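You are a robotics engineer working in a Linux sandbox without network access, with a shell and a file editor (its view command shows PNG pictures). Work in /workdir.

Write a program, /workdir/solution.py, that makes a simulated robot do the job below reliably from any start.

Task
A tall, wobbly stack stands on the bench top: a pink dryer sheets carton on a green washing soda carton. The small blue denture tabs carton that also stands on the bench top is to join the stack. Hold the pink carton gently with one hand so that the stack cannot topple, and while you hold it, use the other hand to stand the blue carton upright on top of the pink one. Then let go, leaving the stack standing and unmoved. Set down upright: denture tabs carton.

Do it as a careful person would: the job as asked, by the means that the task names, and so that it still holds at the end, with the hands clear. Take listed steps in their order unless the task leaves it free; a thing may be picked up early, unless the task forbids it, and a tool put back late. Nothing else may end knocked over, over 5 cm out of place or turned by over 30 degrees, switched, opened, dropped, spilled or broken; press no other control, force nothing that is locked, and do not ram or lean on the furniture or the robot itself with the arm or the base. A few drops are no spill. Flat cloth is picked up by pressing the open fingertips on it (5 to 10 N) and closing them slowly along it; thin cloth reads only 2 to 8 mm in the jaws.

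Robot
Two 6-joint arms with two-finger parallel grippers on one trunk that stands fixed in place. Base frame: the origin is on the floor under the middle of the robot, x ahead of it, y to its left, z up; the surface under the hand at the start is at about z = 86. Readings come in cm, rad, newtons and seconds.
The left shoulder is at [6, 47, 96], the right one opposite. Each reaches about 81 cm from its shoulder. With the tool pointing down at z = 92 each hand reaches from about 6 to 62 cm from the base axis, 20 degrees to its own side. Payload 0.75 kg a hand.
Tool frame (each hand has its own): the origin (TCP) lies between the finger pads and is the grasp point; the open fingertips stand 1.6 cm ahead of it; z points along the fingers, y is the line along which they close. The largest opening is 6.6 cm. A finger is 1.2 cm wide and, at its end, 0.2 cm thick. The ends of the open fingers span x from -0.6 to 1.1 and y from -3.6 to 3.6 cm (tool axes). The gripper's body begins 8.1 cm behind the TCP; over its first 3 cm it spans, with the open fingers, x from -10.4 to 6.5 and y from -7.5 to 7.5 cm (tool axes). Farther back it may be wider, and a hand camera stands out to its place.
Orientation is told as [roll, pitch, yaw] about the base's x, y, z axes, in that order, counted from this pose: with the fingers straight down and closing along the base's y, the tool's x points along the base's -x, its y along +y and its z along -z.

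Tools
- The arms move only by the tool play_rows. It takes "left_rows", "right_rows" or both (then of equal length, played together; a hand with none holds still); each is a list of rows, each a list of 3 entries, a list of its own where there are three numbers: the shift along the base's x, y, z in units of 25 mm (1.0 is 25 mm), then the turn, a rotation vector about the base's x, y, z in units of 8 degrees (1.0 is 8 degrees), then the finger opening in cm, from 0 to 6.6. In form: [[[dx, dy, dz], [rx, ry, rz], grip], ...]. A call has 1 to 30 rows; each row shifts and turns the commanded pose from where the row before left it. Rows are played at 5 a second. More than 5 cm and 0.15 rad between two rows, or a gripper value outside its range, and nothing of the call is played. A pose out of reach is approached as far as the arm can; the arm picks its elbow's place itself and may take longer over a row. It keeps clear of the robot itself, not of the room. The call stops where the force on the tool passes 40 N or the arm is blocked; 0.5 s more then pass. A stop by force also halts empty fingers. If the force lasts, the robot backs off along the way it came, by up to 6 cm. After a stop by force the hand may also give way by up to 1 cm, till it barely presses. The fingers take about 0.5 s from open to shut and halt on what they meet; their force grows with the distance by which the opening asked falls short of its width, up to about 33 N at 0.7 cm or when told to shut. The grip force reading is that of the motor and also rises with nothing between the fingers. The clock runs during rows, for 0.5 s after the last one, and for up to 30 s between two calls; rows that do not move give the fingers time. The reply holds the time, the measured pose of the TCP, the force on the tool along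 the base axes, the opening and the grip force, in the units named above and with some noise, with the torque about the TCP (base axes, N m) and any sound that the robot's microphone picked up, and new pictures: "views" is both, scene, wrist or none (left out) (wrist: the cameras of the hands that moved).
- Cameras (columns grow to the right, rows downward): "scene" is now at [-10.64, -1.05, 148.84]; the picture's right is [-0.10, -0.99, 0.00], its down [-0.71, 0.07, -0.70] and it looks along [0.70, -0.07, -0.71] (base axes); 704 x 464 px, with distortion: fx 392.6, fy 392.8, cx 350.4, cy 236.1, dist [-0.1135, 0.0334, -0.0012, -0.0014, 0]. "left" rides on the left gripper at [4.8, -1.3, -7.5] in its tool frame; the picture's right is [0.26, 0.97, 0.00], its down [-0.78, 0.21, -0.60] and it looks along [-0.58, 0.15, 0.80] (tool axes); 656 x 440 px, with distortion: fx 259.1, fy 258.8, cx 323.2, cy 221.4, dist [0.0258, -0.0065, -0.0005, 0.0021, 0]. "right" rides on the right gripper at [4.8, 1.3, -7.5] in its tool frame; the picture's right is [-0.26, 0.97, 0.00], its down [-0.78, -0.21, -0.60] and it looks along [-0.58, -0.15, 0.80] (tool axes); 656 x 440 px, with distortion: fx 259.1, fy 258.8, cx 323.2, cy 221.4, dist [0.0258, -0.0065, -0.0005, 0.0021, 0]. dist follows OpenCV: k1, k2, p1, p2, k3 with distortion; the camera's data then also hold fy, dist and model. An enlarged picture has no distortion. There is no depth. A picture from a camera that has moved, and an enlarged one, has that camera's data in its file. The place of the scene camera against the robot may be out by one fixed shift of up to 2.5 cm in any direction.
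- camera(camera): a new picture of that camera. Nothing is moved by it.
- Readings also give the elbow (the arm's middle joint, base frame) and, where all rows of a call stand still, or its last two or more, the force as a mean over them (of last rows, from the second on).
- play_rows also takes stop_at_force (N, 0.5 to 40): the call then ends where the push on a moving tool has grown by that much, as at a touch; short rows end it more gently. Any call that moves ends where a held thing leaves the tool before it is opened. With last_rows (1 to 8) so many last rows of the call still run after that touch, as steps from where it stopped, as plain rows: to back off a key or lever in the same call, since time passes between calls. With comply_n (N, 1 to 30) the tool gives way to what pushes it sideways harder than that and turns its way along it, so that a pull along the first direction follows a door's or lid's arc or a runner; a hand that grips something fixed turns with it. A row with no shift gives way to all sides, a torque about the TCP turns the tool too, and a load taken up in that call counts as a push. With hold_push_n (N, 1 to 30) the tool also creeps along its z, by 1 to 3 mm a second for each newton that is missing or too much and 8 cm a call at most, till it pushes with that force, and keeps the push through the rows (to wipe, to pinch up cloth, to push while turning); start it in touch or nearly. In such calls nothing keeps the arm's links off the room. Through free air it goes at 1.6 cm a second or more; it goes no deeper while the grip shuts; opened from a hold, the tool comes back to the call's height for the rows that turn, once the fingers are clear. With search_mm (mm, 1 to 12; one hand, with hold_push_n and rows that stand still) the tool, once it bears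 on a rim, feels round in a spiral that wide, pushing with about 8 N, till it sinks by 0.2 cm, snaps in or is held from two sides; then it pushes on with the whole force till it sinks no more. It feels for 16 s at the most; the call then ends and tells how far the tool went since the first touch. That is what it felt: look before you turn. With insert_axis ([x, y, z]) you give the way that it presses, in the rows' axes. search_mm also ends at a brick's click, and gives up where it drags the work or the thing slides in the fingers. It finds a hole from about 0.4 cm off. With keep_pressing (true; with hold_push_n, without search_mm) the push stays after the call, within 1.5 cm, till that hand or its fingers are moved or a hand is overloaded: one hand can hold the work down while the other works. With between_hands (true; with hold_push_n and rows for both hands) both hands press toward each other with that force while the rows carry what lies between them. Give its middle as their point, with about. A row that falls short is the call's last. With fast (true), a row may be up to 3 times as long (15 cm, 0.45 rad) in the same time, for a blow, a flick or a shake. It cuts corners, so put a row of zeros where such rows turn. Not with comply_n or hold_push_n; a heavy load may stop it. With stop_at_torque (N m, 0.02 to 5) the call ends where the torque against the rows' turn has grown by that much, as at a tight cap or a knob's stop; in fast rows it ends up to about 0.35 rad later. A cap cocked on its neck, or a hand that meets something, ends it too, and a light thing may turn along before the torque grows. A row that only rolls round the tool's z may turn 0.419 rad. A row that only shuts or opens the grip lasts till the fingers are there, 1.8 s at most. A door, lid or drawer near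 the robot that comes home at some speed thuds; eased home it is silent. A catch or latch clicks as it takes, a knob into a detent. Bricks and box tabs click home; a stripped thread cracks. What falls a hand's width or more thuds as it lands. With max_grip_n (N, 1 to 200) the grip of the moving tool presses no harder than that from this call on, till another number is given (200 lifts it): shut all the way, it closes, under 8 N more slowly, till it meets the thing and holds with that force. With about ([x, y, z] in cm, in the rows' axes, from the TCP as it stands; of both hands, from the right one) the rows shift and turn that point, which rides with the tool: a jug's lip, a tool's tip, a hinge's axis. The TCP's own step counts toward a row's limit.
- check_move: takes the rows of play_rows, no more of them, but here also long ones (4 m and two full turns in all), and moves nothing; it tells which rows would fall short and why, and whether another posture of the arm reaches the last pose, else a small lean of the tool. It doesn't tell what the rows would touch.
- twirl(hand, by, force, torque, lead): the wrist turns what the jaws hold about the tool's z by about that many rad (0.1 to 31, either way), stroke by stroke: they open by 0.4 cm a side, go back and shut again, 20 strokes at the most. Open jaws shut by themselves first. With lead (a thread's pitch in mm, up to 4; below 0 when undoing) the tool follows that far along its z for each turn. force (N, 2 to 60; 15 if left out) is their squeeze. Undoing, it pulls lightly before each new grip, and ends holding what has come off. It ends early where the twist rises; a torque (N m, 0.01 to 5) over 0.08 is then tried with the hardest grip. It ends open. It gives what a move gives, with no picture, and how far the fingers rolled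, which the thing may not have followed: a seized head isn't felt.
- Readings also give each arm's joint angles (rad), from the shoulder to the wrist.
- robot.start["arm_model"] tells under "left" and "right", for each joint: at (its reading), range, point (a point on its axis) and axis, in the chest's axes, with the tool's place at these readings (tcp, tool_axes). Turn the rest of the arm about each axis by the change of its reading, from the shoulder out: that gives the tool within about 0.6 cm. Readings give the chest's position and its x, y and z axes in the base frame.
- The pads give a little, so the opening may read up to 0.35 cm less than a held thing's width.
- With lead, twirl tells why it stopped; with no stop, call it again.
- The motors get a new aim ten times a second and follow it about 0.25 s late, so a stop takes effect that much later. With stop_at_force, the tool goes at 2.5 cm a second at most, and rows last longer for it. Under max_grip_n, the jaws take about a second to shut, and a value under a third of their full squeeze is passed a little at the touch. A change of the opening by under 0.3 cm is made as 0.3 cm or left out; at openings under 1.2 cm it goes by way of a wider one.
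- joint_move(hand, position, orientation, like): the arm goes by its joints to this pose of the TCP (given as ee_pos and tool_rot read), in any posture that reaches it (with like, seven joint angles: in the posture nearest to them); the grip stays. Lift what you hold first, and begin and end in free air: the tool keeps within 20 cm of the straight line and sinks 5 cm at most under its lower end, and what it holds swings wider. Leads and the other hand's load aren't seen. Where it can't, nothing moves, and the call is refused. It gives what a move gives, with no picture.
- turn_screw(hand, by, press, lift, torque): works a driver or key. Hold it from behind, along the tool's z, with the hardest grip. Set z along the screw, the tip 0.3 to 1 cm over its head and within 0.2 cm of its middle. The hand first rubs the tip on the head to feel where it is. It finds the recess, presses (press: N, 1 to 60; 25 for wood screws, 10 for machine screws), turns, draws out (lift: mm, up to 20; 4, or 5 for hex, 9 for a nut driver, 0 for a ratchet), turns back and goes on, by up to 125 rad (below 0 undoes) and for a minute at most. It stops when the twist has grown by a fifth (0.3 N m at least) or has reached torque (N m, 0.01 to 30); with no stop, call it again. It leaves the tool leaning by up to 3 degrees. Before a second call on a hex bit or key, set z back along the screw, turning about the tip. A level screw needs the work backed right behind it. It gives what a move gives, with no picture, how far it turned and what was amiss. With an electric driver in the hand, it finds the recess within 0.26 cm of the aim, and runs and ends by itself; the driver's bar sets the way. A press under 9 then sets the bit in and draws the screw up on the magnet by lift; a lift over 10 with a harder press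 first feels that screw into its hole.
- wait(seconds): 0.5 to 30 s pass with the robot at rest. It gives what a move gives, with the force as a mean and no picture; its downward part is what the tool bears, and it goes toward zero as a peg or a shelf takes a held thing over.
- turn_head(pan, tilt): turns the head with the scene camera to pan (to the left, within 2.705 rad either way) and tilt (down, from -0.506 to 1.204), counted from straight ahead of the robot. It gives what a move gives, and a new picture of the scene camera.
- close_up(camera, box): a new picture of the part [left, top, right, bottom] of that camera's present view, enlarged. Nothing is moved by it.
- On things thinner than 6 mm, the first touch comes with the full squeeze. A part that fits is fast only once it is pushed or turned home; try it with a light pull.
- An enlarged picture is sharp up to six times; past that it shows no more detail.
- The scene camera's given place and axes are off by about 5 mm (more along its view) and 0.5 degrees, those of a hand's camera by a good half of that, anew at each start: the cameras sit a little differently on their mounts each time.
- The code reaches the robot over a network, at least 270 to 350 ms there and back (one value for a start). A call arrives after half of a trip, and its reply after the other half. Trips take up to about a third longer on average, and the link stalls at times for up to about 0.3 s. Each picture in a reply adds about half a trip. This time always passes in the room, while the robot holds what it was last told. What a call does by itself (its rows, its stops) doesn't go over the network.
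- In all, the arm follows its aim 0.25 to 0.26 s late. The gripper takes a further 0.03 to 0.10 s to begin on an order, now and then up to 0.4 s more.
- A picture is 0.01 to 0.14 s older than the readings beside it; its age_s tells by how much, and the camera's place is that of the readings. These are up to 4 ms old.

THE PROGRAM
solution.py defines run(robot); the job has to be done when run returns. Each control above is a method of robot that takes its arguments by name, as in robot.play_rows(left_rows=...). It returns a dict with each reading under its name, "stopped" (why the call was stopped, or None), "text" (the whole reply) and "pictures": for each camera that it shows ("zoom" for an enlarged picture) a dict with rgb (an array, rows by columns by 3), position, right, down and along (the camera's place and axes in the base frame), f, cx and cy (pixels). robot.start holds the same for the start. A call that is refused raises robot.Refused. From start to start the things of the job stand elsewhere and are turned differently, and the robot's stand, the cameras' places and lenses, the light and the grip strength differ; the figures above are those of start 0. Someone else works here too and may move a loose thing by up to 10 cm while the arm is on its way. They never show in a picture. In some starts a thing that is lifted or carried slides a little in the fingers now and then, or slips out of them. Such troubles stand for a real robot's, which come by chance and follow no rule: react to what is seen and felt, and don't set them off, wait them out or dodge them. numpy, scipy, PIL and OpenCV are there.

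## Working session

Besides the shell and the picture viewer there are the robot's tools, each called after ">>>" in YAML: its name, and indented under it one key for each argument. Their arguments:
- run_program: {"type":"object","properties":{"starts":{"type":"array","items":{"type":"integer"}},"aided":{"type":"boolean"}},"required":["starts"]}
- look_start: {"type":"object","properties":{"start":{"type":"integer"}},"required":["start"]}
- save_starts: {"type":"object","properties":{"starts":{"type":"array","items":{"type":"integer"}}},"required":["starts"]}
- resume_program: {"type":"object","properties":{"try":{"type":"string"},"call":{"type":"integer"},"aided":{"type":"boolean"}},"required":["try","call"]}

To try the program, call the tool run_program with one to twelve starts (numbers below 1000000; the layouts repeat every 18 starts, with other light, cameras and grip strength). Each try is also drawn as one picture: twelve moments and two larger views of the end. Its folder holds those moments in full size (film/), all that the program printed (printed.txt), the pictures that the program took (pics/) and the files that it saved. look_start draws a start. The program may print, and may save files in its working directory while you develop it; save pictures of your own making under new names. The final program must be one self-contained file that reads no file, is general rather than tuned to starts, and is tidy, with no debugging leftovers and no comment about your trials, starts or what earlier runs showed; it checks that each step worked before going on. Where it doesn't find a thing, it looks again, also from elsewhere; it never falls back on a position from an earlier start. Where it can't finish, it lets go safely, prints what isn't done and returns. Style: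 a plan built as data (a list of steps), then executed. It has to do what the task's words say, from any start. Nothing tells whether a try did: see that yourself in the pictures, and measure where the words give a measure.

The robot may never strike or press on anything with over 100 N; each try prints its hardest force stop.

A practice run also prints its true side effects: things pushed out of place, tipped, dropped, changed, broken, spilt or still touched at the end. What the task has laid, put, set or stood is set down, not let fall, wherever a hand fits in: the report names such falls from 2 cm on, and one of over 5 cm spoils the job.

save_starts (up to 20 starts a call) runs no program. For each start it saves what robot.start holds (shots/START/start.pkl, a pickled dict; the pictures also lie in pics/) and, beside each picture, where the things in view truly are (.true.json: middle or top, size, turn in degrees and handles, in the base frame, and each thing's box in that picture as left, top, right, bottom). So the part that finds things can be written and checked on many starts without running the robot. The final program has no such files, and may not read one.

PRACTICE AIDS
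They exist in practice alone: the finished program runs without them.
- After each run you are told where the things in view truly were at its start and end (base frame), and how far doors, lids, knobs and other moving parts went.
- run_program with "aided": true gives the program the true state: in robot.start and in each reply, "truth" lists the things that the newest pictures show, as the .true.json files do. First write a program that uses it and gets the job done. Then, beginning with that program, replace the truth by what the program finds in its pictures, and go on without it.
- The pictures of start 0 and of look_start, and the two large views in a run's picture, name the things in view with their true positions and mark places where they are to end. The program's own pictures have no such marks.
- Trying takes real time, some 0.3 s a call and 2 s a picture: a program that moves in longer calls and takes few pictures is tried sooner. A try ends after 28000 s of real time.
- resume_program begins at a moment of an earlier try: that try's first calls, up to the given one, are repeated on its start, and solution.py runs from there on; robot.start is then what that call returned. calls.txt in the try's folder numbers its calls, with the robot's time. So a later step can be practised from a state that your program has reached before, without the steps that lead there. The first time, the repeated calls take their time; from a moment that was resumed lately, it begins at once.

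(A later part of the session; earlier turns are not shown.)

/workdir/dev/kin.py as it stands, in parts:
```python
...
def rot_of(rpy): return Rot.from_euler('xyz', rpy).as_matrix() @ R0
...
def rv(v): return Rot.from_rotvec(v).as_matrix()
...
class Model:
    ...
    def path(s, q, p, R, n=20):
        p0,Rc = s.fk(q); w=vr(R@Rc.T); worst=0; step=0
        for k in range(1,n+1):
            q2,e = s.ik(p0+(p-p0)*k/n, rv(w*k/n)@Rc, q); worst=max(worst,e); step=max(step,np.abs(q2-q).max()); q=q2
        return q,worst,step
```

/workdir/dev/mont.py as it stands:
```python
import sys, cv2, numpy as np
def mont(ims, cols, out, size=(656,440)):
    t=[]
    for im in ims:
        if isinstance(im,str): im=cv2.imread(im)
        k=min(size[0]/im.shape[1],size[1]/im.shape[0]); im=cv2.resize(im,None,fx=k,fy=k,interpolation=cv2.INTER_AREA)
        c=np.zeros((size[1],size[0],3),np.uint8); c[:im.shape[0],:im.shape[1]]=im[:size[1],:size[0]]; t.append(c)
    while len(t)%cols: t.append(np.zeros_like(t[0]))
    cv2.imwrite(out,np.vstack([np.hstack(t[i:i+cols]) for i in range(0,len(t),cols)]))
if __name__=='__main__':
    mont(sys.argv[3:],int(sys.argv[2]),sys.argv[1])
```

```bash
cd /workdir
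ls runs/004_start1/pics | grep png | tr '\n' ' '; P=runs/004_start1/pics; python3 - <<'EOF'
import cv2,numpy as np,sys,glob
sys.path.insert(0,'dev')
from mont import mont
fs=sorted(glob.glob('runs/004_start1/pics/*_left.png'))[1:4]+sorted(glob.glob('runs/004_start1/pics/*_right.png'))[1:3]+sorted(glob.glob('runs/004_start1/pics/*_right.png'))[5:6]
print(fs)
mont([(255*(cv2.imread(f)/255.)**0.6).astype(np.uint8) for f in fs],2,'v/a.png')
EOF
```

```text
000_left.png 000_right.png 000_scene.png 002_left.png 003_left.png 005_left.png 007_right.png 009_right.png 010_right.png 012_left.png 013_left.png 027_left.png 033_left.png 039_left.png 045_left.png 050_left.png 051_right.png 053_right.png 059_right.png 065_right.png 071_right.png ['runs/004_start1/pics/002_left.png', 'runs/004_start1/pics/003_left.png', 'runs/004_start1/pics/005_left.png', 'runs/004_start1/pics/007_right.png', 'runs/004_start1/pics/009_right.png', 'runs/004_start1/pics/053_right.png']
```

View /workdir/v/a.png

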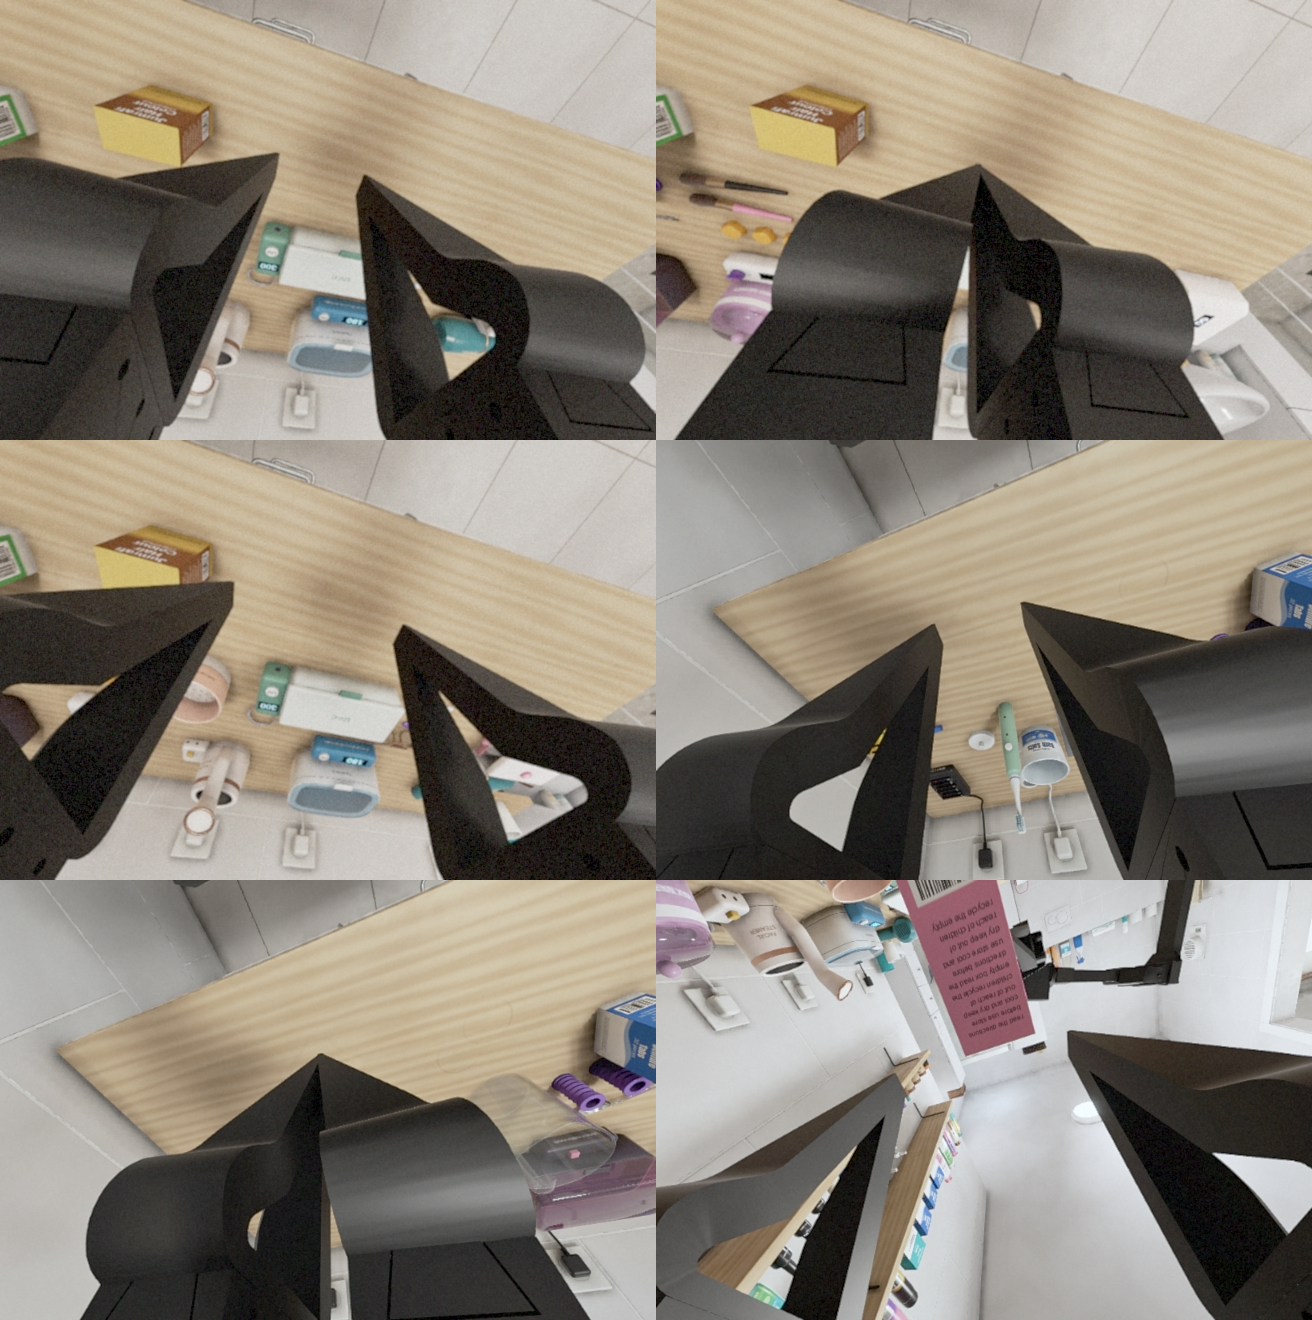

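```bash
cd /workdir/dev && cat > fing.py <<'EOF'
from kin import *
import pickle, cv2
from scipy.optimize import least_squares
np.set_printoptions(precision=3,suppress=True,linewidth=200)
def cam_in_tool(r,side):
    p=r['pictures'][side]; R=rot_of(r[side+'_tool_rot'])
    return R.T@(p['position']-r[side+'_ee_pos']), R.T@np.column_stack([p['right'],p['down'],p['along']])
sets=[]
for s in range(18):
    d=pickle.load(open(f'../shots/{s}/start.pkl','rb'))
    for side in ('left','right'): sets.append([side,[(d['pictures'][side],6.6)],cam_in_tool(d,side)])
for s in (1,4):
    for it in pickle.load(open(f'../runs/004_start{s}/log.pkl','rb')):
        if it[0]=='grip3.3': sets[2*s+(it[1]=='right')][1].append((it[2]['pictures'][it[1]],3.3))
NOM={}
for side in ('left','right'):
    c=np.array([x[2][0] for x in sets if x[0]==side]); R=Rot.from_matrix([x[2][1] for x in sets if x[0]==side])
    NOM[side]=(c.mean(0),R.mean().as_matrix()); print(side,c.mean(0),c.std(0),np.degrees((R*R.mean().inv()).as_rotvec().std(0)))
def proj(P,pic,c,R):
    K=np.array([[pic['f'],0,pic['cx']],[0,pic['fy'],pic['cy']],[0,0,1]])
    return cv2.projectPoints(np.ascontiguousarray((P-c)@R),np.zeros(3),np.zeros(3),K,pic['dist'])[0][:,0]
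def back(px,pic,c,R,y):
    K=np.array([[pic['f'],0,pic['cx']],[0,pic['fy'],pic['cy']],[0,0,1]])
    u=cv2.undistortPoints(np.array([[px]],float),K,pic['dist'])[0,0]; d=R@np.r_[u,1]
    return c+d*(y-c[1])/d[1]
if __name__=='__main__':
    pic=sets[0][1][0][0]
    for px,y in (((243,140),-3.3),((242,166),-3.3),((170,280),-3.3),((413,184),3.3),((403,204),3.3),((420,280),3.3)):
        print(px,back(px,pic,*NOM['left'],y))
    for side in NOM:
        m=np.mean([x[1][0][0]['rgb'] for x in sets if x[0]==side],0); cv2.imwrite(f'../v/mean_{side}.png',m[:,:,::-1])
EOF
python3 fing.py; cd ..; python3 dev/mont.py v/a.png 2 v/mean_left.png v/mean_right.png
```

```text
left [ 4.844 -1.268 -7.489] [0.061 0.045 0.023] [0.05  0.071 0.077]
right [ 4.816  1.268 -7.358] [0.03  0.019 0.013] [0.062 0.069 0.08 ]
(243, 140) [ 0.861 -3.3    2.06 ]
(242, 166) [-0.3  -3.3   2.25]
(170, 280) [-0.109 -3.3   -3.82 ]
(413, 184) [1.067 3.3   1.413]
(403, 204) [0.158 3.3   1.359]
(420, 280) [-0.536  3.3   -2.011][ WARN:0@0.333] global loadsave.cpp:1063 imwrite_ Unsupported depth image for selected encoder is fallbacked to CV_8U.
```

View /workdir/v/a.png

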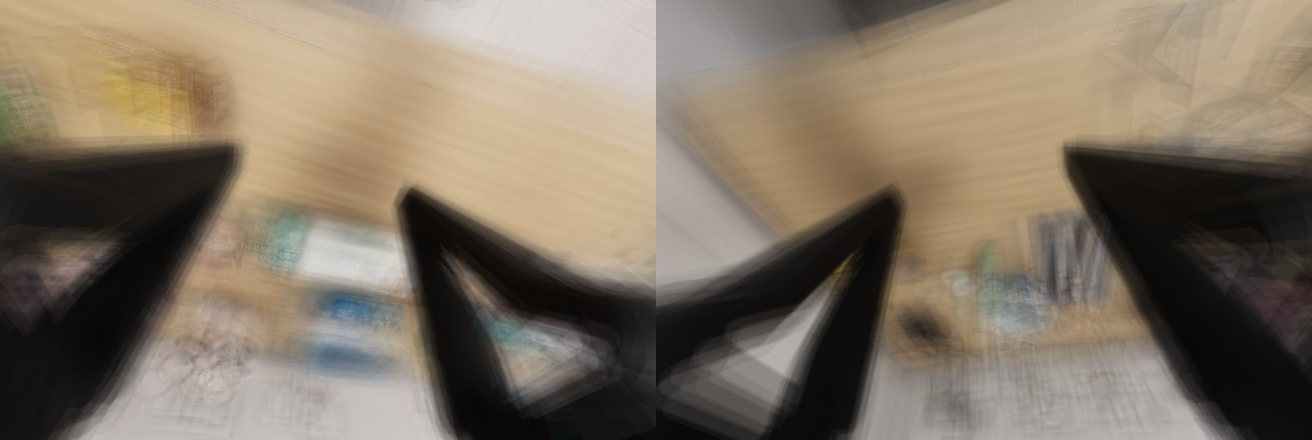

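```bash
cd /workdir/dev && cat > fing2.py <<'EOF'
from fing import *
def segs(m,w):
    xa,xb,z0,ta,sx,sy,sb=m; out=[]
    for s in (-1,1):
        A=np.array([xa,s*(w/2+ta),z0]); B=np.array([xb,s*w/2,z0])
        dA=np.array([sx,s*sy,-1]); dB=np.array([-sb,0,-1])
        inside=np.array([(xa+xb)/2+0.2,s*(w/2+0.2),z0-1.5])
        out+=[(A+0.3*dA,A+2.5*dA,12,inside),(A+(B-A)*0.25,A+(B-A)*0.75,5,inside),(B+0.3*dB,B+5*dB,20,inside)]
    return out
def pts(m,w):
    P=[];T=[];I=[]
    for a,b,n,ins in segs(m,w):
        t=np.linspace(0,1,n)[:,None]; P.append(a+(b-a)*t); T.append(np.tile((b-a)/np.linalg.norm(b-a),(n,1))); I.append(np.tile(ins,(n,1)))
    return map(np.vstack,(P,T,I))
def cam(side,o): return NOM[side][0]*[0,0,0]+np.array([4.83,1.27*(1 if side=='right' else -1),-7.45])+o[:3], rv(np.radians(o[3:]))@NOM[side][1]
def search(m,w,pic,side,o,L):
    P,T,I=pts(m,w); c,R=cam(side,o)
    u=proj(P,pic,c,R); t=proj(P+0.01*T,pic,c,R)-u; t/=np.linalg.norm(t,axis=1)[:,None]; n=t[:,::-1]*[1,-1]
    n*=-np.sign(((proj(I,pic,c,R)-u)*n).sum(1))[:,None]
    g=cv2.GaussianBlur(pic['rgb'].max(2).astype(np.float32),(0,0),0.8)
    s=np.arange(-L-2,L+2.01,0.5)
    xy=(u[:,None]+n[:,None]*s[None,:,None]).astype(np.float32)
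    pr=cv2.remap(g,xy[...,0],xy[...,1],cv2.INTER_LINEAR)
    d=pr[:,5:-3]-pr[:,3:-5]; sc=d*(pr[:,:-8]<70)
    k=np.clip(sc.argmax(1),1,sc.shape[1]-2); i=np.arange(len(k))
    den=d[i,k-1]-2*d[i,k]+d[i,k+1]; off=np.clip(0.5*(d[i,k-1]-d[i,k+1])/np.minimum(den,-1e-3),-1,1)
    e=u+n*(s[4:-4][k]+0.5*off)[:,None]
    return e,n,(sc[i,k]>8)*1.0
def res1(o,m,side,obs):
    r=[o/np.array([.2,.2,.2,.2,.2,.2])*0.3]
    for (pic,w),(e,n,ok) in obs:
        P,_,_=pts(m,w); r.append(((proj(P,pic,*cam(side,o))-e)*n).sum(1)*ok*0.4)
    return np.concatenate(r)
m=np.array([0.9,-0.1,1.6,0.05,0.25,0.3,0.15]); O=np.zeros((len(sets),6))
import scipy.sparse as sp
for L in (16,12,8,5,3,2):
    OBS=[[((pic,w),search(m,w,pic,S[0],o,L)) for pic,w in S[1]] for S,o in zip(sets,O)]
    def res(x): return np.concatenate([res1(x[7+6*i:13+6*i],x[:7],S[0],ob) for i,(S,ob) in enumerate(zip(sets,OBS))])
    sz=[len(res1(O[i],m,S[0],ob)) for i,(S,ob) in enumerate(zip(sets,OBS))]
    J=sp.hstack([np.ones((sum(sz),7)),sp.block_diag([np.ones((k,6)) for k in sz])])
    sol=least_squares(res,np.r_[m,O.ravel()],jac_sparsity=J,loss='soft_l1',f_scale=0.3 if L<6 else 1,max_nfev=25,x_scale='jac')
    m=sol.x[:7]; O=sol.x[7:].reshape(-1,6); print(L,m,np.median(np.abs(sol.fun))/0.4)
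print(O[0::2].mean(0),O[0::2].std(0)); print(O[1::2].mean(0),O[1::2].std(0)); print(O[:10])
from mont import mont
ims=[]
for i in (0,1,2,9):
  for pic,w in sets[i][1]:
    im=cv2.resize(pic['rgb'][:,:,::-1],None,fx=2,fy=2); P,_,_=pts(m,w)
    for u in proj(P,pic,*cam(sets[i][0],O[i])): cv2.circle(im,tuple(int(round(a)) for a in (u+0.25)*2),2,(0,0,255),-1)
    ims.append(im[220:660,300:956])
mont(ims,2,'../v/a.png')
EOF
time python3 fing2.py
```

```text
left [ 4.844 -1.268 -7.489] [0.061 0.045 0.023] [0.05  0.071 0.077]
right [ 4.816  1.268 -7.358] [0.03  0.019 0.013] [0.062 0.069 0.08 ]
16 [ 0.899 -0.154  1.664 -0.031  0.24   0.296  0.169] 0.2897328283602878
12 [ 0.898 -0.163  1.671 -0.028  0.241  0.294  0.166] 0.2996521577012032
8 [ 0.897 -0.163  1.672 -0.028  0.242  0.29   0.166] 0.31123289321830183
5 [ 0.88  -0.161  1.713 -0.008  0.244  0.288  0.166] 0.2002831915398945
3 [ 0.879 -0.162  1.714 -0.008  0.244  0.288  0.166] 0.18464448757176516
2 [ 0.879 -0.162  1.716 -0.007  0.244  0.287  0.167] 0.171462108021138
[ 0.001  0.321 -0.077  1.447 -0.025  0.374] [0.206 0.128 0.294 0.329 0.17  0.177]
[ 0.011 -0.302  0.098 -1.543  0.001 -0.507] [0.184 0.101 0.367 0.293 0.168 0.187]
[[-0.078  0.528  0.136  0.903 -0.064  0.413]
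 [ 0.261 -0.221  0.062 -1.724  0.121 -0.372]
 [-0.027  0.447 -0.048  1.076  0.016  0.122]
 [ 0.12  -0.339  0.263 -1.558  0.112 -0.447]
 [ 0.171  0.481 -0.109  1.065  0.091  0.273]
 [-0.159 -0.247  0.374 -2.004 -0.203 -0.333]
 [-0.029  0.363 -0.295  1.219 -0.076  0.324]
 [-0.027 -0.306 -0.426 -1.158  0.031 -0.271]
 [ 0.414  0.318 -0.483  1.232  0.204  0.181]
 [-0.076 -0.256  0.024 -2.031 -0.033 -0.369]]
real	0m12.731s
user	0m12.841s
sys	0m0.084s
```

View /workdir/v/a.png

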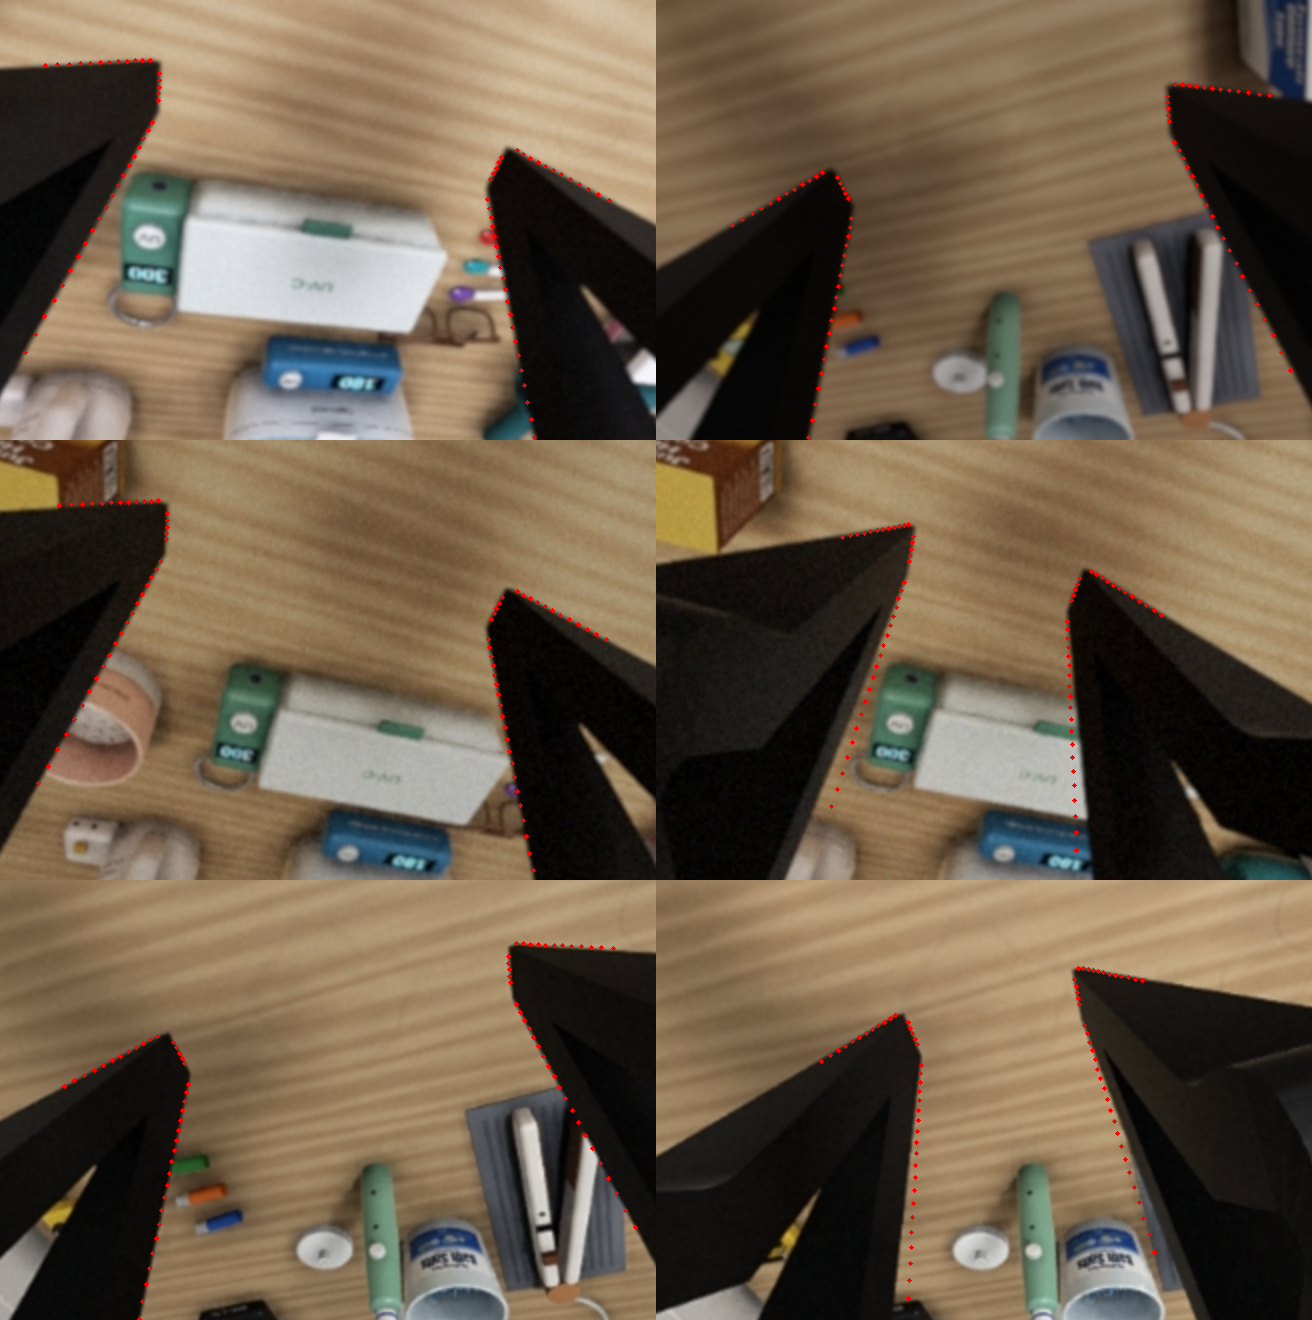

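```bash
cd /workdir/dev && python3 - <<'EOF'
s=open('fing2.py').read()
s=s.replace("xa,xb,z0,ta,sx,sy,sb=m","xa,xb,z0,ta,sx,sy,sb,sby,tb=m").replace("dB=np.array([-sb,0,-1])","dB=np.array([-sb,s*sby,-1])").replace("B=np.array([xb,s*w/2,z0])","B=np.array([xb,s*(w/2+tb),z0])")
s=s.replace("0.25,0.3,0.15]","0.25,0.3,0.15,0.04,0]").replace("x[7+6*i:13+6*i],x[:7]","x[9+6*i:15+6*i],x[:9]").replace("sum(sz),7)","sum(sz),9)").replace("sol.x[:7]","sol.x[:9]").replace("sol.x[7:]","sol.x[9:]").replace("; print(O[:10])","; print(O[[0,1,2,3,8,9]])").replace("(16,12,8,5,3,2)","(16,12,8,8,5,5,3,2)")
s=s.replace("for i in (0,1,2,9)","for i in (2,9)")
open('fing2.py','w').write(s)
EOF
time python3 fing2.py
```

```text
left [ 4.844 -1.268 -7.489] [0.061 0.045 0.023] [0.05  0.071 0.077]
right [ 4.816  1.268 -7.358] [0.03  0.019 0.013] [0.062 0.069 0.08 ]
16 [ 0.875 -0.137  1.696  0.022  0.188  0.477  0.323  0.085  0.001] 0.16434251148863752
12 [ 0.872 -0.152  1.714  0.027  0.175  0.508  0.345  0.091  0.007] 0.1347965263104679
8 [ 0.869 -0.158  1.72   0.029  0.176  0.507  0.346  0.092  0.01 ] 0.1314441309423031
8 [ 0.869 -0.158  1.721  0.029  0.176  0.507  0.346  0.092  0.01 ] 0.12839188009824715
5 [ 0.873 -0.152  1.726  0.028  0.183  0.486  0.347  0.092  0.009] 0.11428774328618334
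5 [ 0.874 -0.151  1.726  0.029  0.183  0.488  0.347  0.092  0.009] 0.10881159160645952
3 [ 0.874 -0.151  1.723  0.027  0.182  0.49   0.347  0.092  0.009] 0.10887454387427664
2 [ 0.875 -0.151  1.722  0.027  0.182  0.49   0.348  0.093  0.009] 0.11055584737089878
[ 0.001  0.009 -0.08  -0.037 -0.012 -0.103] [0.24  0.182 0.291 0.098 0.036 0.12 ]
[0.008 0.027 0.104 0.021 0.022 0.052] [0.209 0.135 0.377 0.164 0.084 0.149]
[[-0.071  0.287  0.119 -0.241 -0.079  0.018]
 [ 0.288  0.131  0.088 -0.067 -0.02   0.241]
 [-0.006  0.215 -0.074 -0.105  0.042 -0.117]
 [ 0.145 -0.007  0.276  0.087  0.064  0.115]
 [ 0.493  0.046 -0.492 -0.076 -0.038 -0.102]
 [-0.085  0.107  0.027 -0.23   0.07   0.216]]
real	0m15.708s
user	0m15.780s
sys	0m0.067s
```

```bash
cd /workdir/dev
cat > ex3.py <<'EOF'
import pickle
def run(robot):
    T={t['name']:t for t in robot.start['truth']}
    out={'truth':T}
    r=robot.turn_head(pan=-0.15,tilt=0.8); out['wide']=r; p=r['pictures']['scene']
    for name,half in (('dryer sheets box',13),('denture tabs box',9)):
        d=np.array(T[name]['centre'])-p['position']; z=d@p['along']
        u=p['cx']+p['f']*(d@p['right'])/z; v=p['cy']+p['f']*(d@p['down'])/z; h=p['f']*half/z
        out[name]=robot.close_up(camera='scene',box=[int(u-1.5*h),int(v-h),int(u+1.5*h),int(v+h)])
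    pickle.dump(out,open('log.pkl','wb'))
EOF
cat kin.py ex3.py > ../solution.py
```

```text
(no output)
```

>>> run_program:
  starts: [1,2,4,5,9,14,15,17]
  aided: true

```text
start 1: the program ran to its end; ended at 3 s after 3 calls; force stops 0; side effects: none; picture: runs/005_start1/film.png
truly, at the start (base frame, cm): dryer sheets box middle [46.0, 5.0, 108.5], turned -90.0 degrees; denture tabs box middle [52.6, -9.9, 91.2], turned -171.0 degrees; hair colour box middle [40.0, 30.0, 91.2], turned -90.0 degrees; toothbrush head middle [63.8, -53.0, 104.9], turned -90.0 degrees; ultraviolet steriliser box start button middle [57.8, 45.9, 91.2], slid to -0.0 (shut 0.0, open 0.3); electric toothbrush power button middle [62.4, -53.0, 96.5], slid to -0.0 (shut 0.0, open 0.3); ultraviolet steriliser box lid middle [59.9, 59.0, 91.7], turned to -0.0 degrees (shut 0.0, open 100.0); electric toothbrush middle [64.0, -53.0, 93.5], turned -90.0 degrees; ultraviolet steriliser box middle [60.0, 56.6, 88.5], turned -90.0 degrees; brush washer pad middle [62.0, 33.0, 89.3], turned to 0.0 degrees (shut 0.0, open 360.0); brush washer middle [62.0, 31.5, 89.8], turned -90.0 degrees; bench jug middle [62.5, -25.0, 93.2], turned 0.0 degrees
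truly, at the end (base frame, cm): dryer sheets box middle [46.0, 5.0, 108.5], turned -90.0 degrees; denture tabs box middle [52.6, -9.9, 91.2], turned -171.0 degrees; hair colour box middle [40.0, 30.0, 91.2], turned -90.0 degrees; toothbrush head middle [63.8, -53.0, 104.9], turned -90.0 degrees; ultraviolet steriliser box start button middle [57.8, 45.9, 91.2], slid to -0.0 (shut 0.0, open 0.3); electric toothbrush power button middle [62.4, -53.0, 96.5], slid to -0.0 (shut 0.0, open 0.3); ultraviolet steriliser box lid middle [59.9, 59.0, 91.7], turned to -0.0 degrees (shut 0.0, open 100.0); electric toothbrush middle [64.0, -53.0, 93.5], turned -90.0 degrees; ultraviolet steriliser box middle [60.0, 56.6, 88.5], turned -90.0 degrees; brush washer pad middle [62.0, 33.0, 89.3], turned to 0.0 degrees (shut 0.0, open 360.0); brush washer middle [62.0, 31.5, 89.8], turned -90.0 degrees; bench jug middle [62.5, -25.0, 93.2], turned 0.0 degrees
truly, parts that move: ultraviolet steriliser box start button slides from 0 (shut) to 3 (open) mm: -0 at the start, -0 to -0 on the way, -0 at the end; electric toothbrush power button slides from 0 (shut) to 3 (open) mm: -0 at the start, -0 to -0 on the way, -0 at the end; ultraviolet steriliser box lid turns from 0 (shut) to 100 (open) degrees: -0 at the start, -0 to -0 on the way, -0 at the end; brush washer pad turns from 0 (shut) to 360 (open) degrees: 0 at the start, 0 to 0 on the way, 0 at the end

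start 2: the program ran to its end; ended at 3 s after 3 calls; force stops 0; side effects: none; picture: runs/005_start2/film.png
truly, at the start (base frame, cm): dryer sheets box middle [41.0, 5.0, 108.5], turned -90.0 degrees; denture tabs box middle [44.0, -15.8, 91.2], turned 88.0 degrees; hair colour box middle [35.0, 30.0, 91.2], turned -90.0 degrees; toothbrush head middle [58.8, -53.0, 104.9], turned -90.0 degrees; ultraviolet steriliser box start button middle [52.8, 45.9, 91.2], slid to -0.0 (shut 0.0, open 0.3); electric toothbrush power button middle [57.4, -53.0, 96.5], slid to -0.0 (shut 0.0, open 0.3); ultraviolet steriliser box lid middle [54.9, 59.0, 91.7], turned to -0.0 degrees (shut 0.0, open 100.0); electric toothbrush middle [59.0, -53.0, 93.5], turned -90.0 degrees; ultraviolet steriliser box middle [55.0, 56.6, 88.5], turned -90.0 degrees; brush washer pad middle [57.0, 33.0, 89.3], turned to 0.0 degrees (shut 0.0, open 360.0); bench jug middle [57.5, -25.0, 93.2], turned 0.0 degrees; brush washer middle [57.0, 31.5, 89.8], turned -90.0 degrees; rechargeable battery middle [51.9, -70.0, 86.7], turned -94.0 degrees
truly, at the end (base frame, cm): dryer sheets box middle [41.0, 5.0, 108.5], turned -90.0 degrees; denture tabs box middle [44.0, -15.8, 91.2], turned 88.0 degrees; hair colour box middle [35.0, 30.0, 91.2], turned -90.0 degrees; toothbrush head middle [58.8, -53.0, 104.9], turned -90.0 degrees; ultraviolet steriliser box start button middle [52.8, 45.9, 91.2], slid to -0.0 (shut 0.0, open 0.3); electric toothbrush power button middle [57.4, -53.0, 96.5], slid to -0.0 (shut 0.0, open 0.3); ultraviolet steriliser box lid middle [54.9, 59.0, 91.7], turned to -0.0 degrees (shut 0.0, open 100.0); electric toothbrush middle [59.0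, -53.0, 93.5], turned -90.0 degrees; ultraviolet steriliser box middle [55.0, 56.6, 88.5], turned -90.0 degrees; brush washer pad middle [57.0, 33.0, 89.3], turned to 0.0 degrees (shut 0.0, open 360.0); bench jug middle [57.5, -25.0, 93.2], turned 0.0 degrees; brush washer middle [57.0, 31.5, 89.8], turned -90.0 degrees; brush washer switch middle [55.8, 26.1, 89.3], slid to 0.0 (shut 0.0, open 1.8); rechargeable battery middle [51.9, -70.0, 86.7], turned -94.0 degrees
truly, parts that move: ultraviolet steriliser box start button slides from 0 (shut) to 3 (open) mm: -0 at the start, -0 to -0 on the way, -0 at the end; electric toothbrush power button slides from 0 (shut) to 3 (open) mm: -0 at the start, -0 to -0 on the way, -0 at the end; ultraviolet steriliser box lid turns from 0 (shut) to 100 (open) degrees: -0 at the start, -0 to -0 on the way, -0 at the end; brush washer pad turns from 0 (shut) to 360 (open) degrees: 0 at the start, 0 to 0 on the way, 0 at the end; brush washer switch slides from 0 (shut) to 18 (open) mm: 0 at the start, 0 to 0 on the way, 0 at the end

start 4: the program ran to its end; ended at 2 s after 3 calls; force stops 0; side effects: none; picture: runs/005_start4/film.png
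truly, at the start (base frame, cm): dryer sheets box middle [41.0, 5.0, 108.5], turned -90.0 degrees; denture tabs box middle [36.9, -15.8, 91.2], turned -43.0 degrees; hair colour box middle [35.0, 30.0, 91.2], turned -90.0 degrees; toothbrush head middle [58.8, -53.0, 104.9], turned -90.0 degrees; ultraviolet steriliser box start button middle [52.8, 45.9, 91.2], slid to -0.0 (shut 0.0, open 0.3); electric toothbrush power button middle [57.4, -53.0, 96.5], slid to -0.0 (shut 0.0, open 0.3); ultraviolet steriliser box lid middle [54.9, 59.0, 91.7], turned to -0.0 degrees (shut 0.0, open 100.0); electric toothbrush middle [59.0, -53.0, 93.5], turned -90.0 degrees; ultraviolet steriliser box middle [55.0, 56.6, 88.5], turned -90.0 degrees; brush washer pad middle [57.0, 33.0, 89.3], turned to 0.0 degrees (shut 0.0, open 360.0); brush washer middle [57.0, 31.5, 89.8], turned -90.0 degrees; bench jug middle [57.5, -25.0, 93.2], turned 0.0 degrees; brush washer switch middle [55.8, 26.1, 89.3], slid to 0.0 (shut 0.0, open 1.8); rechargeable battery middle [51.9, -70.0, 86.7], turned -94.0 degrees
truly, at the end (base frame, cm): dryer sheets box middle [41.0, 5.0, 108.5], turned -90.0 degrees; denture tabs box middle [36.9, -15.8, 91.2], turned -43.0 degrees; hair colour box middle [35.0, 30.0, 91.2], turned -90.0 degrees; toothbrush head middle [58.8, -53.0, 104.9], turned -90.0 degrees; ultraviolet steriliser box start button middle [52.8, 45.9, 91.2], slid to -0.0 (shut 0.0, open 0.3); electric toothbrush power button middle [57.4, -53.0, 96.5], slid to -0.0 (shut 0.0, open 0.3); ultraviolet steriliser box lid middle [54.9, 59.0, 91.7], turned to -0.0 degrees (shut 0.0, open 100.0); electric toothbrush middle [59.0, -53.0, 93.5], turned -90.0 degrees; ultraviolet steriliser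 box middle [55.0, 56.6, 88.5], turned -90.0 degrees; brush washer pad middle [57.0, 33.0, 89.3], turned to 0.0 degrees (shut 0.0, open 360.0); brush washer middle [57.0, 31.5, 89.8], turned -90.0 degrees; bench jug middle [57.5, -25.0, 93.2], turned 0.0 degrees; brush washer switch middle [55.8, 26.1, 89.3], slid to 0.0 (shut 0.0, open 1.8); rechargeable battery middle [51.9, -70.0, 86.7], turned -94.0 degrees
truly, parts that move: ultraviolet steriliser box start button slides from 0 (shut) to 3 (open) mm: -0 at the start, -0 to -0 on the way, -0 at the end; electric toothbrush power button slides from 0 (shut) to 3 (open) mm: -0 at the start, -0 to -0 on the way, -0 at the end; ultraviolet steriliser box lid turns from 0 (shut) to 100 (open) degrees: -0 at the start, -0 to -0 on the way, -0 at the end; brush washer pad turns from 0 (shut) to 360 (open) degrees: 0 at the start, 0 to 0 on the way, 0 at the end; brush washer switch slides from 0 (shut) to 18 (open) mm: 0 at the start, 0 to 0 on the way, 0 at the end

start 5: the program ran to its end; ended at 3 s after 3 calls; force stops 0; side effects: none; picture: runs/005_start5/film.png
truly, at the start (base frame, cm): dryer sheets box middle [41.0, 5.0, 108.5], turned -90.0 degrees; denture tabs box middle [28.6, -24.2, 91.2], turned 0.0 degrees; hair colour box middle [35.0, 30.0, 91.2], turned -90.0 degrees; toothbrush head middle [58.8, -53.0, 104.9], turned -90.0 degrees; ultraviolet steriliser box start button middle [52.8, 45.9, 91.2], slid to -0.0 (shut 0.0, open 0.3); electric toothbrush power button middle [57.4, -53.0, 96.5], slid to -0.0 (shut 0.0, open 0.3); ultraviolet steriliser box lid middle [54.9, 59.0, 91.7], turned to -0.0 degrees (shut 0.0, open 100.0); electric toothbrush middle [59.0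, -53.0, 93.5], turned -90.0 degrees; ultraviolet steriliser box middle [55.0, 56.6, 88.5], turned -90.0 degrees; brush washer pad middle [57.0, 33.0, 89.3], turned to 0.0 degrees (shut 0.0, open 360.0); brush washer middle [57.0, 31.5, 89.8], turned -90.0 degrees; bench jug middle [57.5, -25.0, 93.2], turned 0.0 degrees; brush washer switch middle [55.8, 26.1, 89.3], slid to 0.0 (shut 0.0, open 1.8); rechargeable battery middle [51.9, -70.0, 86.7], turned -94.0 degrees
truly, at the end (base frame, cm): dryer sheets box middle [41.0, 5.0, 108.5], turned -90.0 degrees; denture tabs box middle [28.6, -24.2, 91.2], turned 0.0 degrees; hair colour box middle [35.0, 30.0, 91.2], turned -90.0 degrees; toothbrush head middle [58.8, -53.0, 104.9], turned -90.0 degrees; ultraviolet steriliser box start button middle [52.8, 45.9, 91.2], slid to -0.0 (shut 0.0, open 0.3); electric toothbrush power button middle [57.4, -53.0, 96.5], slid to -0.0 (shut 0.0, open 0.3); ultraviolet steriliser box lid middle [54.9, 59.0, 91.7], turned to -0.0 degrees (shut 0.0, open 100.0); electric toothbrush middle [59.0, -53.0, 93.5], turned -90.0 degrees; ultraviolet steriliser box middle [55.0, 56.6, 88.5], turned -90.0 degrees; brush washer pad middle [57.0, 33.0, 89.3], turned to 0.0 degrees (shut 0.0, open 360.0); brush washer middle [57.0, 31.5, 89.8], turned -90.0 degrees; bench jug middle [57.5, -25.0, 93.2], turned 0.0 degrees; brush washer switch middle [55.8, 26.1, 89.3], slid to 0.0 (shut 0.0, open 1.8); rechargeable battery middle [51.9, -70.0, 86.7], turned -94.0 degrees
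truly, parts that move: ultraviolet steriliser box start button slides from 0 (shut) to 3 (open) mm: -0 at the start, -0 to -0 on the way, -0 at the end; electric toothbrush power button slides from 0 (shut) to 3 (open) mm: -0 at the start, -0 to -0 on the way, -0 at the end; ultraviolet steriliser box lid turns from 0 (shut) to 100 (open) degrees: -0 at the start, -0 to -0 on the way, -0 at the end; brush washer pad turns from 0 (shut) to 360 (open) degrees: 0 at the start, 0 to 0 on the way, 0 at the end; brush washer switch slides from 0 (shut) to 18 (open) mm: 0 at the start, 0 to 0 on the way, 0 at the end

start 9: the program ran to its end; ended at 3 s after 3 calls; force stops 0; side effects: none; picture: runs/005_start9/film.png
truly, at the start (base frame, cm): dryer sheets box middle [41.0, 5.0, 108.5], turned -90.0 degrees; denture tabs box middle [33.0, -7.0, 91.2], turned -15.0 degrees; hair colour box middle [35.0, 30.0, 91.2], turned -90.0 degrees; toothbrush head middle [58.8, -53.0, 104.9], turned -90.0 degrees; ultraviolet steriliser box start button middle [52.8, 45.9, 91.2], slid to -0.0 (shut 0.0, open 0.3); electric toothbrush power button middle [57.4, -53.0, 96.5], slid to -0.0 (shut 0.0, open 0.3); ultraviolet steriliser box lid middle [54.9, 59.0, 91.7], turned to -0.0 degrees (shut 0.0, open 100.0); electric toothbrush middle [59.0, -53.0, 93.5], turned -90.0 degrees; ultraviolet steriliser box middle [55.0, 56.6, 88.5], turned -90.0 degrees; brush washer pad middle [57.0, 33.0, 89.3], turned to 0.0 degrees (shut 0.0, open 360.0); brush washer middle [57.0, 31.5, 89.8], turned -90.0 degrees; bench jug middle [57.5, -25.0, 93.2], turned 0.0 degrees; brush washer switch middle [55.8, 26.1, 89.3], slid to 0.0 (shut 0.0, open 1.8); rechargeable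 battery middle [51.9, -70.0, 86.7], turned -94.0 degrees
truly, at the end (base frame, cm): dryer sheets box middle [41.0, 5.0, 108.5], turned -90.0 degrees; denture tabs box middle [33.0, -7.0, 91.2], turned -15.0 degrees; hair colour box middle [35.0, 30.0, 91.2], turned -90.0 degrees; toothbrush head middle [58.8, -53.0, 104.9], turned -90.0 degrees; ultraviolet steriliser box start button middle [52.8, 45.9, 91.2], slid to -0.0 (shut 0.0, open 0.3); electric toothbrush power button middle [57.4, -53.0, 96.5], slid to -0.0 (shut 0.0, open 0.3); ultraviolet steriliser box lid middle [54.9, 59.0, 91.7], turned to -0.0 degrees (shut 0.0, open 100.0); electric toothbrush middle [59.0, -53.0, 93.5], turned -90.0 degrees; ultraviolet steriliser box middle [55.0, 56.6, 88.5], turned -90.0 degrees; brush washer pad middle [57.0, 33.0, 89.3], turned to 0.0 degrees (shut 0.0, open 360.0); brush washer middle [57.0, 31.5, 89.8], turned -90.0 degrees; bench jug middle [57.5, -25.0, 93.2], turned 0.0 degrees; brush washer switch middle [55.8, 26.1, 89.3], slid to 0.0 (shut 0.0, open 1.8); rechargeable battery middle [51.9, -70.0, 86.7], turned -94.0 degrees
truly, parts that move: ultraviolet steriliser box start button slides from 0 (shut) to 3 (open) mm: -0 at the start, -0 to -0 on the way, -0 at the end; electric toothbrush power button slides from 0 (shut) to 3 (open) mm: -0 at the start, -0 to -0 on the way, -0 at the end; ultraviolet steriliser box lid turns from 0 (shut) to 100 (open) degrees: -0 at the start, -0 to -0 on the way, -0 at the end; brush washer pad turns from 0 (shut) to 360 (open) degrees: 0 at the start, 0 to 0 on the way, 0 at the end; brush washer switch slides from 0 (shut) to 18 (open) mm: 0 at the start, 0 to 0 on the way, 0 at the end

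start 14: the program ran to its end; ended at 3 s after 3 calls; force stops 0; side effects: none; picture: runs/005_start14/film.png
truly, at the start (base frame, cm): dryer sheets box middle [41.0, 5.0, 108.5], turned -90.0 degrees; denture tabs box middle [38.1, -7.4, 91.2], turned 104.0 degrees; hair colour box middle [35.0, 30.0, 91.2], turned -90.0 degrees; toothbrush head middle [58.8, -53.0, 104.9], turned -90.0 degrees; ultraviolet steriliser box start button middle [52.8, 45.9, 91.2], slid to -0.0 (shut 0.0, open 0.3); electric toothbrush power button middle [57.4, -53.0, 96.5], slid to -0.0 (shut 0.0, open 0.3); ultraviolet steriliser box lid middle [54.9, 59.0, 91.7], turned to -0.0 degrees (shut 0.0, open 100.0); electric toothbrush middle [59.0, -53.0, 93.5], turned -90.0 degrees; ultraviolet steriliser box middle [55.0, 56.6, 88.5], turned -90.0 degrees; brush washer pad middle [57.0, 33.0, 89.3], turned to 0.0 degrees (shut 0.0, open 360.0); brush washer middle [57.0, 31.5, 89.8], turned -90.0 degrees; bench jug middle [57.5, -25.0, 93.2], turned 0.0 degrees; brush washer switch middle [55.8, 26.1, 89.3], slid to 0.0 (shut 0.0, open 1.8); rechargeable battery middle [51.9, -70.0, 86.7], turned -94.0 degrees
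truly, at the end (base frame, cm): dryer sheets box middle [41.0, 5.0, 108.5], turned -90.0 degrees; denture tabs box middle [38.1, -7.4, 91.2], turned 104.0 degrees; hair colour box middle [35.0, 30.0, 91.2], turned -90.0 degrees; toothbrush head middle [58.8, -53.0, 104.9], turned -90.0 degrees; ultraviolet steriliser box start button middle [52.8, 45.9, 91.2], slid to -0.0 (shut 0.0, open 0.3); electric toothbrush power button middle [57.4, -53.0, 96.5], slid to -0.0 (shut 0.0, open 0.3); ultraviolet steriliser box lid middle [54.9, 59.0, 91.7], turned to -0.0 degrees (shut 0.0, open 100.0); electric toothbrush middle [59.0, -53.0, 93.5], turned -90.0 degrees; ultraviolet steriliser box middle [55.0, 56.6, 88.5], turned -90.0 degrees; brush washer pad middle [57.0, 33.0, 89.3], turned to 0.0 degrees (shut 0.0, open 360.0); brush washer middle [57.0, 31.5, 89.8], turned -90.0 degrees; bench jug middle [57.5, -25.0, 93.2], turned 0.0 degrees; brush washer switch middle [55.8, 26.1, 89.3], slid to 0.0 (shut 0.0, open 1.8); rechargeable battery middle [51.9, -70.0, 86.7], turned -94.0 degrees
truly, parts that move: ultraviolet steriliser box start button slides from 0 (shut) to 3 (open) mm: -0 at the start, -0 to -0 on the way, -0 at the end; electric toothbrush power button slides from 0 (shut) to 3 (open) mm: -0 at the start, -0 to -0 on the way, -0 at the end; ultraviolet steriliser box lid turns from 0 (shut) to 100 (open) degrees: -0 at the start, -0 to -0 on the way, -0 at the end; brush washer pad turns from 0 (shut) to 360 (open) degrees: 0 at the start, 0 to 0 on the way, 0 at the end; brush washer switch slides from 0 (shut) to 18 (open) mm: 0 at the start, 0 to 0 on the way, 0 at the end

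start 15: the program ran to its end; ended at 3 s after 3 calls; force stops 0; side effects: none; picture: runs/005_start15/film.png
truly, at the start (base frame, cm): dryer sheets box middle [46.0, 0.0, 108.5], turned -90.0 degrees; denture tabs box middle [38.9, -24.2, 91.2], turned 127.0 degrees; hair colour box middle [40.0, 25.0, 91.2], turned -90.0 degrees; toothbrush head middle [63.8, -58.0, 104.9], turned -90.0 degrees; ultraviolet steriliser box start button middle [57.8, 40.9, 91.2], slid to -0.0 (shut 0.0, open 0.3); ultraviolet steriliser box lid middle [59.9, 54.0, 91.7], turned to -0.0 degrees (shut 0.0, open 100.0); electric toothbrush power button middle [62.4, -58.0, 96.5], slid to -0.0 (shut 0.0, open 0.3); ultraviolet steriliser box middle [60.0, 51.6, 88.5], turned -90.0 degrees; electric toothbrush middle [64.0, -58.0, 93.5], turned -90.0 degrees; bench jug middle [62.5, -30.0, 93.2], turned 0.0 degrees
truly, at the end (base frame, cm): dryer sheets box middle [46.0, 0.0, 108.5], turned -90.0 degrees; denture tabs box middle [38.9, -24.2, 91.2], turned 127.0 degrees; hair colour box middle [40.0, 25.0, 91.2], turned -90.0 degrees; toothbrush head middle [63.8, -58.0, 104.9], turned -90.0 degrees; ultraviolet steriliser box start button middle [57.8, 40.9, 91.2], slid to -0.0 (shut 0.0, open 0.3); ultraviolet steriliser box lid middle [59.9, 54.0, 91.7], turned to -0.0 degrees (shut 0.0, open 100.0); electric toothbrush power button middle [62.4, -58.0, 96.5], slid to -0.0 (shut 0.0, open 0.3); ultraviolet steriliser box middle [60.0, 51.6, 88.5], turned -90.0 degrees; electric toothbrush middle [64.0, -58.0, 93.5], turned -90.0 degrees; bench jug middle [62.5, -30.0, 93.2], turned 0.0 degrees
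truly, parts that move: ultraviolet steriliser box start button slides from 0 (shut) to 3 (open) mm: -0 at the start, -0 to -0 on the way, -0 at the end; ultraviolet steriliser box lid turns from 0 (shut) to 100 (open) degrees: -0 at the start, -0 to -0 on the way, -0 at the end; electric toothbrush power button slides from 0 (shut) to 3 (open) mm: -0 at the start, -0 to -0 on the way, -0 at the end

start 17: the program ran to its end; ended at 3 s after 3 calls; force stops 0; side effects: none; picture: runs/005_start17/film.png
truly, at the start (base frame, cm): dryer sheets box middle [41.0, 5.0, 108.5], turned -90.0 degrees; denture tabs box middle [31.9, -2.2, 91.2], turned -54.0 degrees; hair colour box middle [35.0, 30.0, 91.2], turned -90.0 degrees; toothbrush head middle [58.8, -53.0, 104.9], turned -90.0 degrees; ultraviolet steriliser box start button middle [52.8, 45.9, 91.2], slid to -0.0 (shut 0.0, open 0.3); electric toothbrush power button middle [57.4, -53.0, 96.5], slid to -0.0 (shut 0.0, open 0.3); ultraviolet steriliser box lid middle [54.9, 59.0, 91.7], turned to -0.0 degrees (shut 0.0, open 100.0); electric toothbrush middle [59.0, -53.0, 93.5], turned -90.0 degrees; ultraviolet steriliser box middle [55.0, 56.6, 88.5], turned -90.0 degrees; brush washer pad middle [57.0, 33.0, 89.3], turned to 0.0 degrees (shut 0.0, open 360.0); brush washer middle [57.0, 31.5, 89.8], turned -90.0 degrees; bench jug middle [57.5, -25.0, 93.2], turned 0.0 degrees; brush washer switch middle [55.8, 26.1, 89.3], slid to 0.0 (shut 0.0, open 1.8); rechargeable battery middle [51.9, -70.0, 86.7], turned -94.0 degrees
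truly, at the end (base frame, cm): dryer sheets box middle [41.0, 5.0, 108.5], turned -90.0 degrees; denture tabs box middle [31.9, -2.2, 91.2], turned -54.0 degrees; hair colour box middle [35.0, 30.0, 91.2], turned -90.0 degrees; toothbrush head middle [58.8, -53.0, 104.9], turned -90.0 degrees; ultraviolet steriliser box start button middle [52.8, 45.9, 91.2], slid to -0.0 (shut 0.0, open 0.3); electric toothbrush power button middle [57.4, -53.0, 96.5], slid to -0.0 (shut 0.0, open 0.3); ultraviolet steriliser box lid middle [54.9, 59.0, 91.7], turned to -0.0 degrees (shut 0.0, open 100.0); electric toothbrush middle [59.0, -53.0, 93.5], turned -90.0 degrees; ultraviolet steriliser box middle [55.0, 56.6, 88.5], turned -90.0 degrees; brush washer pad middle [57.0, 33.0, 89.3], turned to 0.0 degrees (shut 0.0, open 360.0); brush washer middle [57.0, 31.5, 89.8], turned -90.0 degrees; bench jug middle [57.5, -25.0, 93.2], turned 0.0 degrees; brush washer switch middle [55.8, 26.1, 89.3], slid to 0.0 (shut 0.0, open 1.8); rechargeable battery middle [51.9, -70.0, 86.7], turned -94.0 degrees
truly, parts that move: ultraviolet steriliser box start button slides from 0 (shut) to 3 (open) mm: -0 at the start, -0 to -0 on the way, -0 at the end; electric toothbrush power button slides from 0 (shut) to 3 (open) mm: -0 at the start, -0 to -0 on the way, -0 at the end; ultraviolet steriliser box lid turns from 0 (shut) to 100 (open) degrees: -0 at the start, -0 to -0 on the way, -0 at the end; brush washer pad turns from 0 (shut) to 360 (open) degrees: 0 at the start, 0 to 0 on the way, 0 at the end; brush washer switch slides from 0 (shut) to 18 (open) mm: 0 at the start, 0 to 0 on the way, 0 at the end
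```

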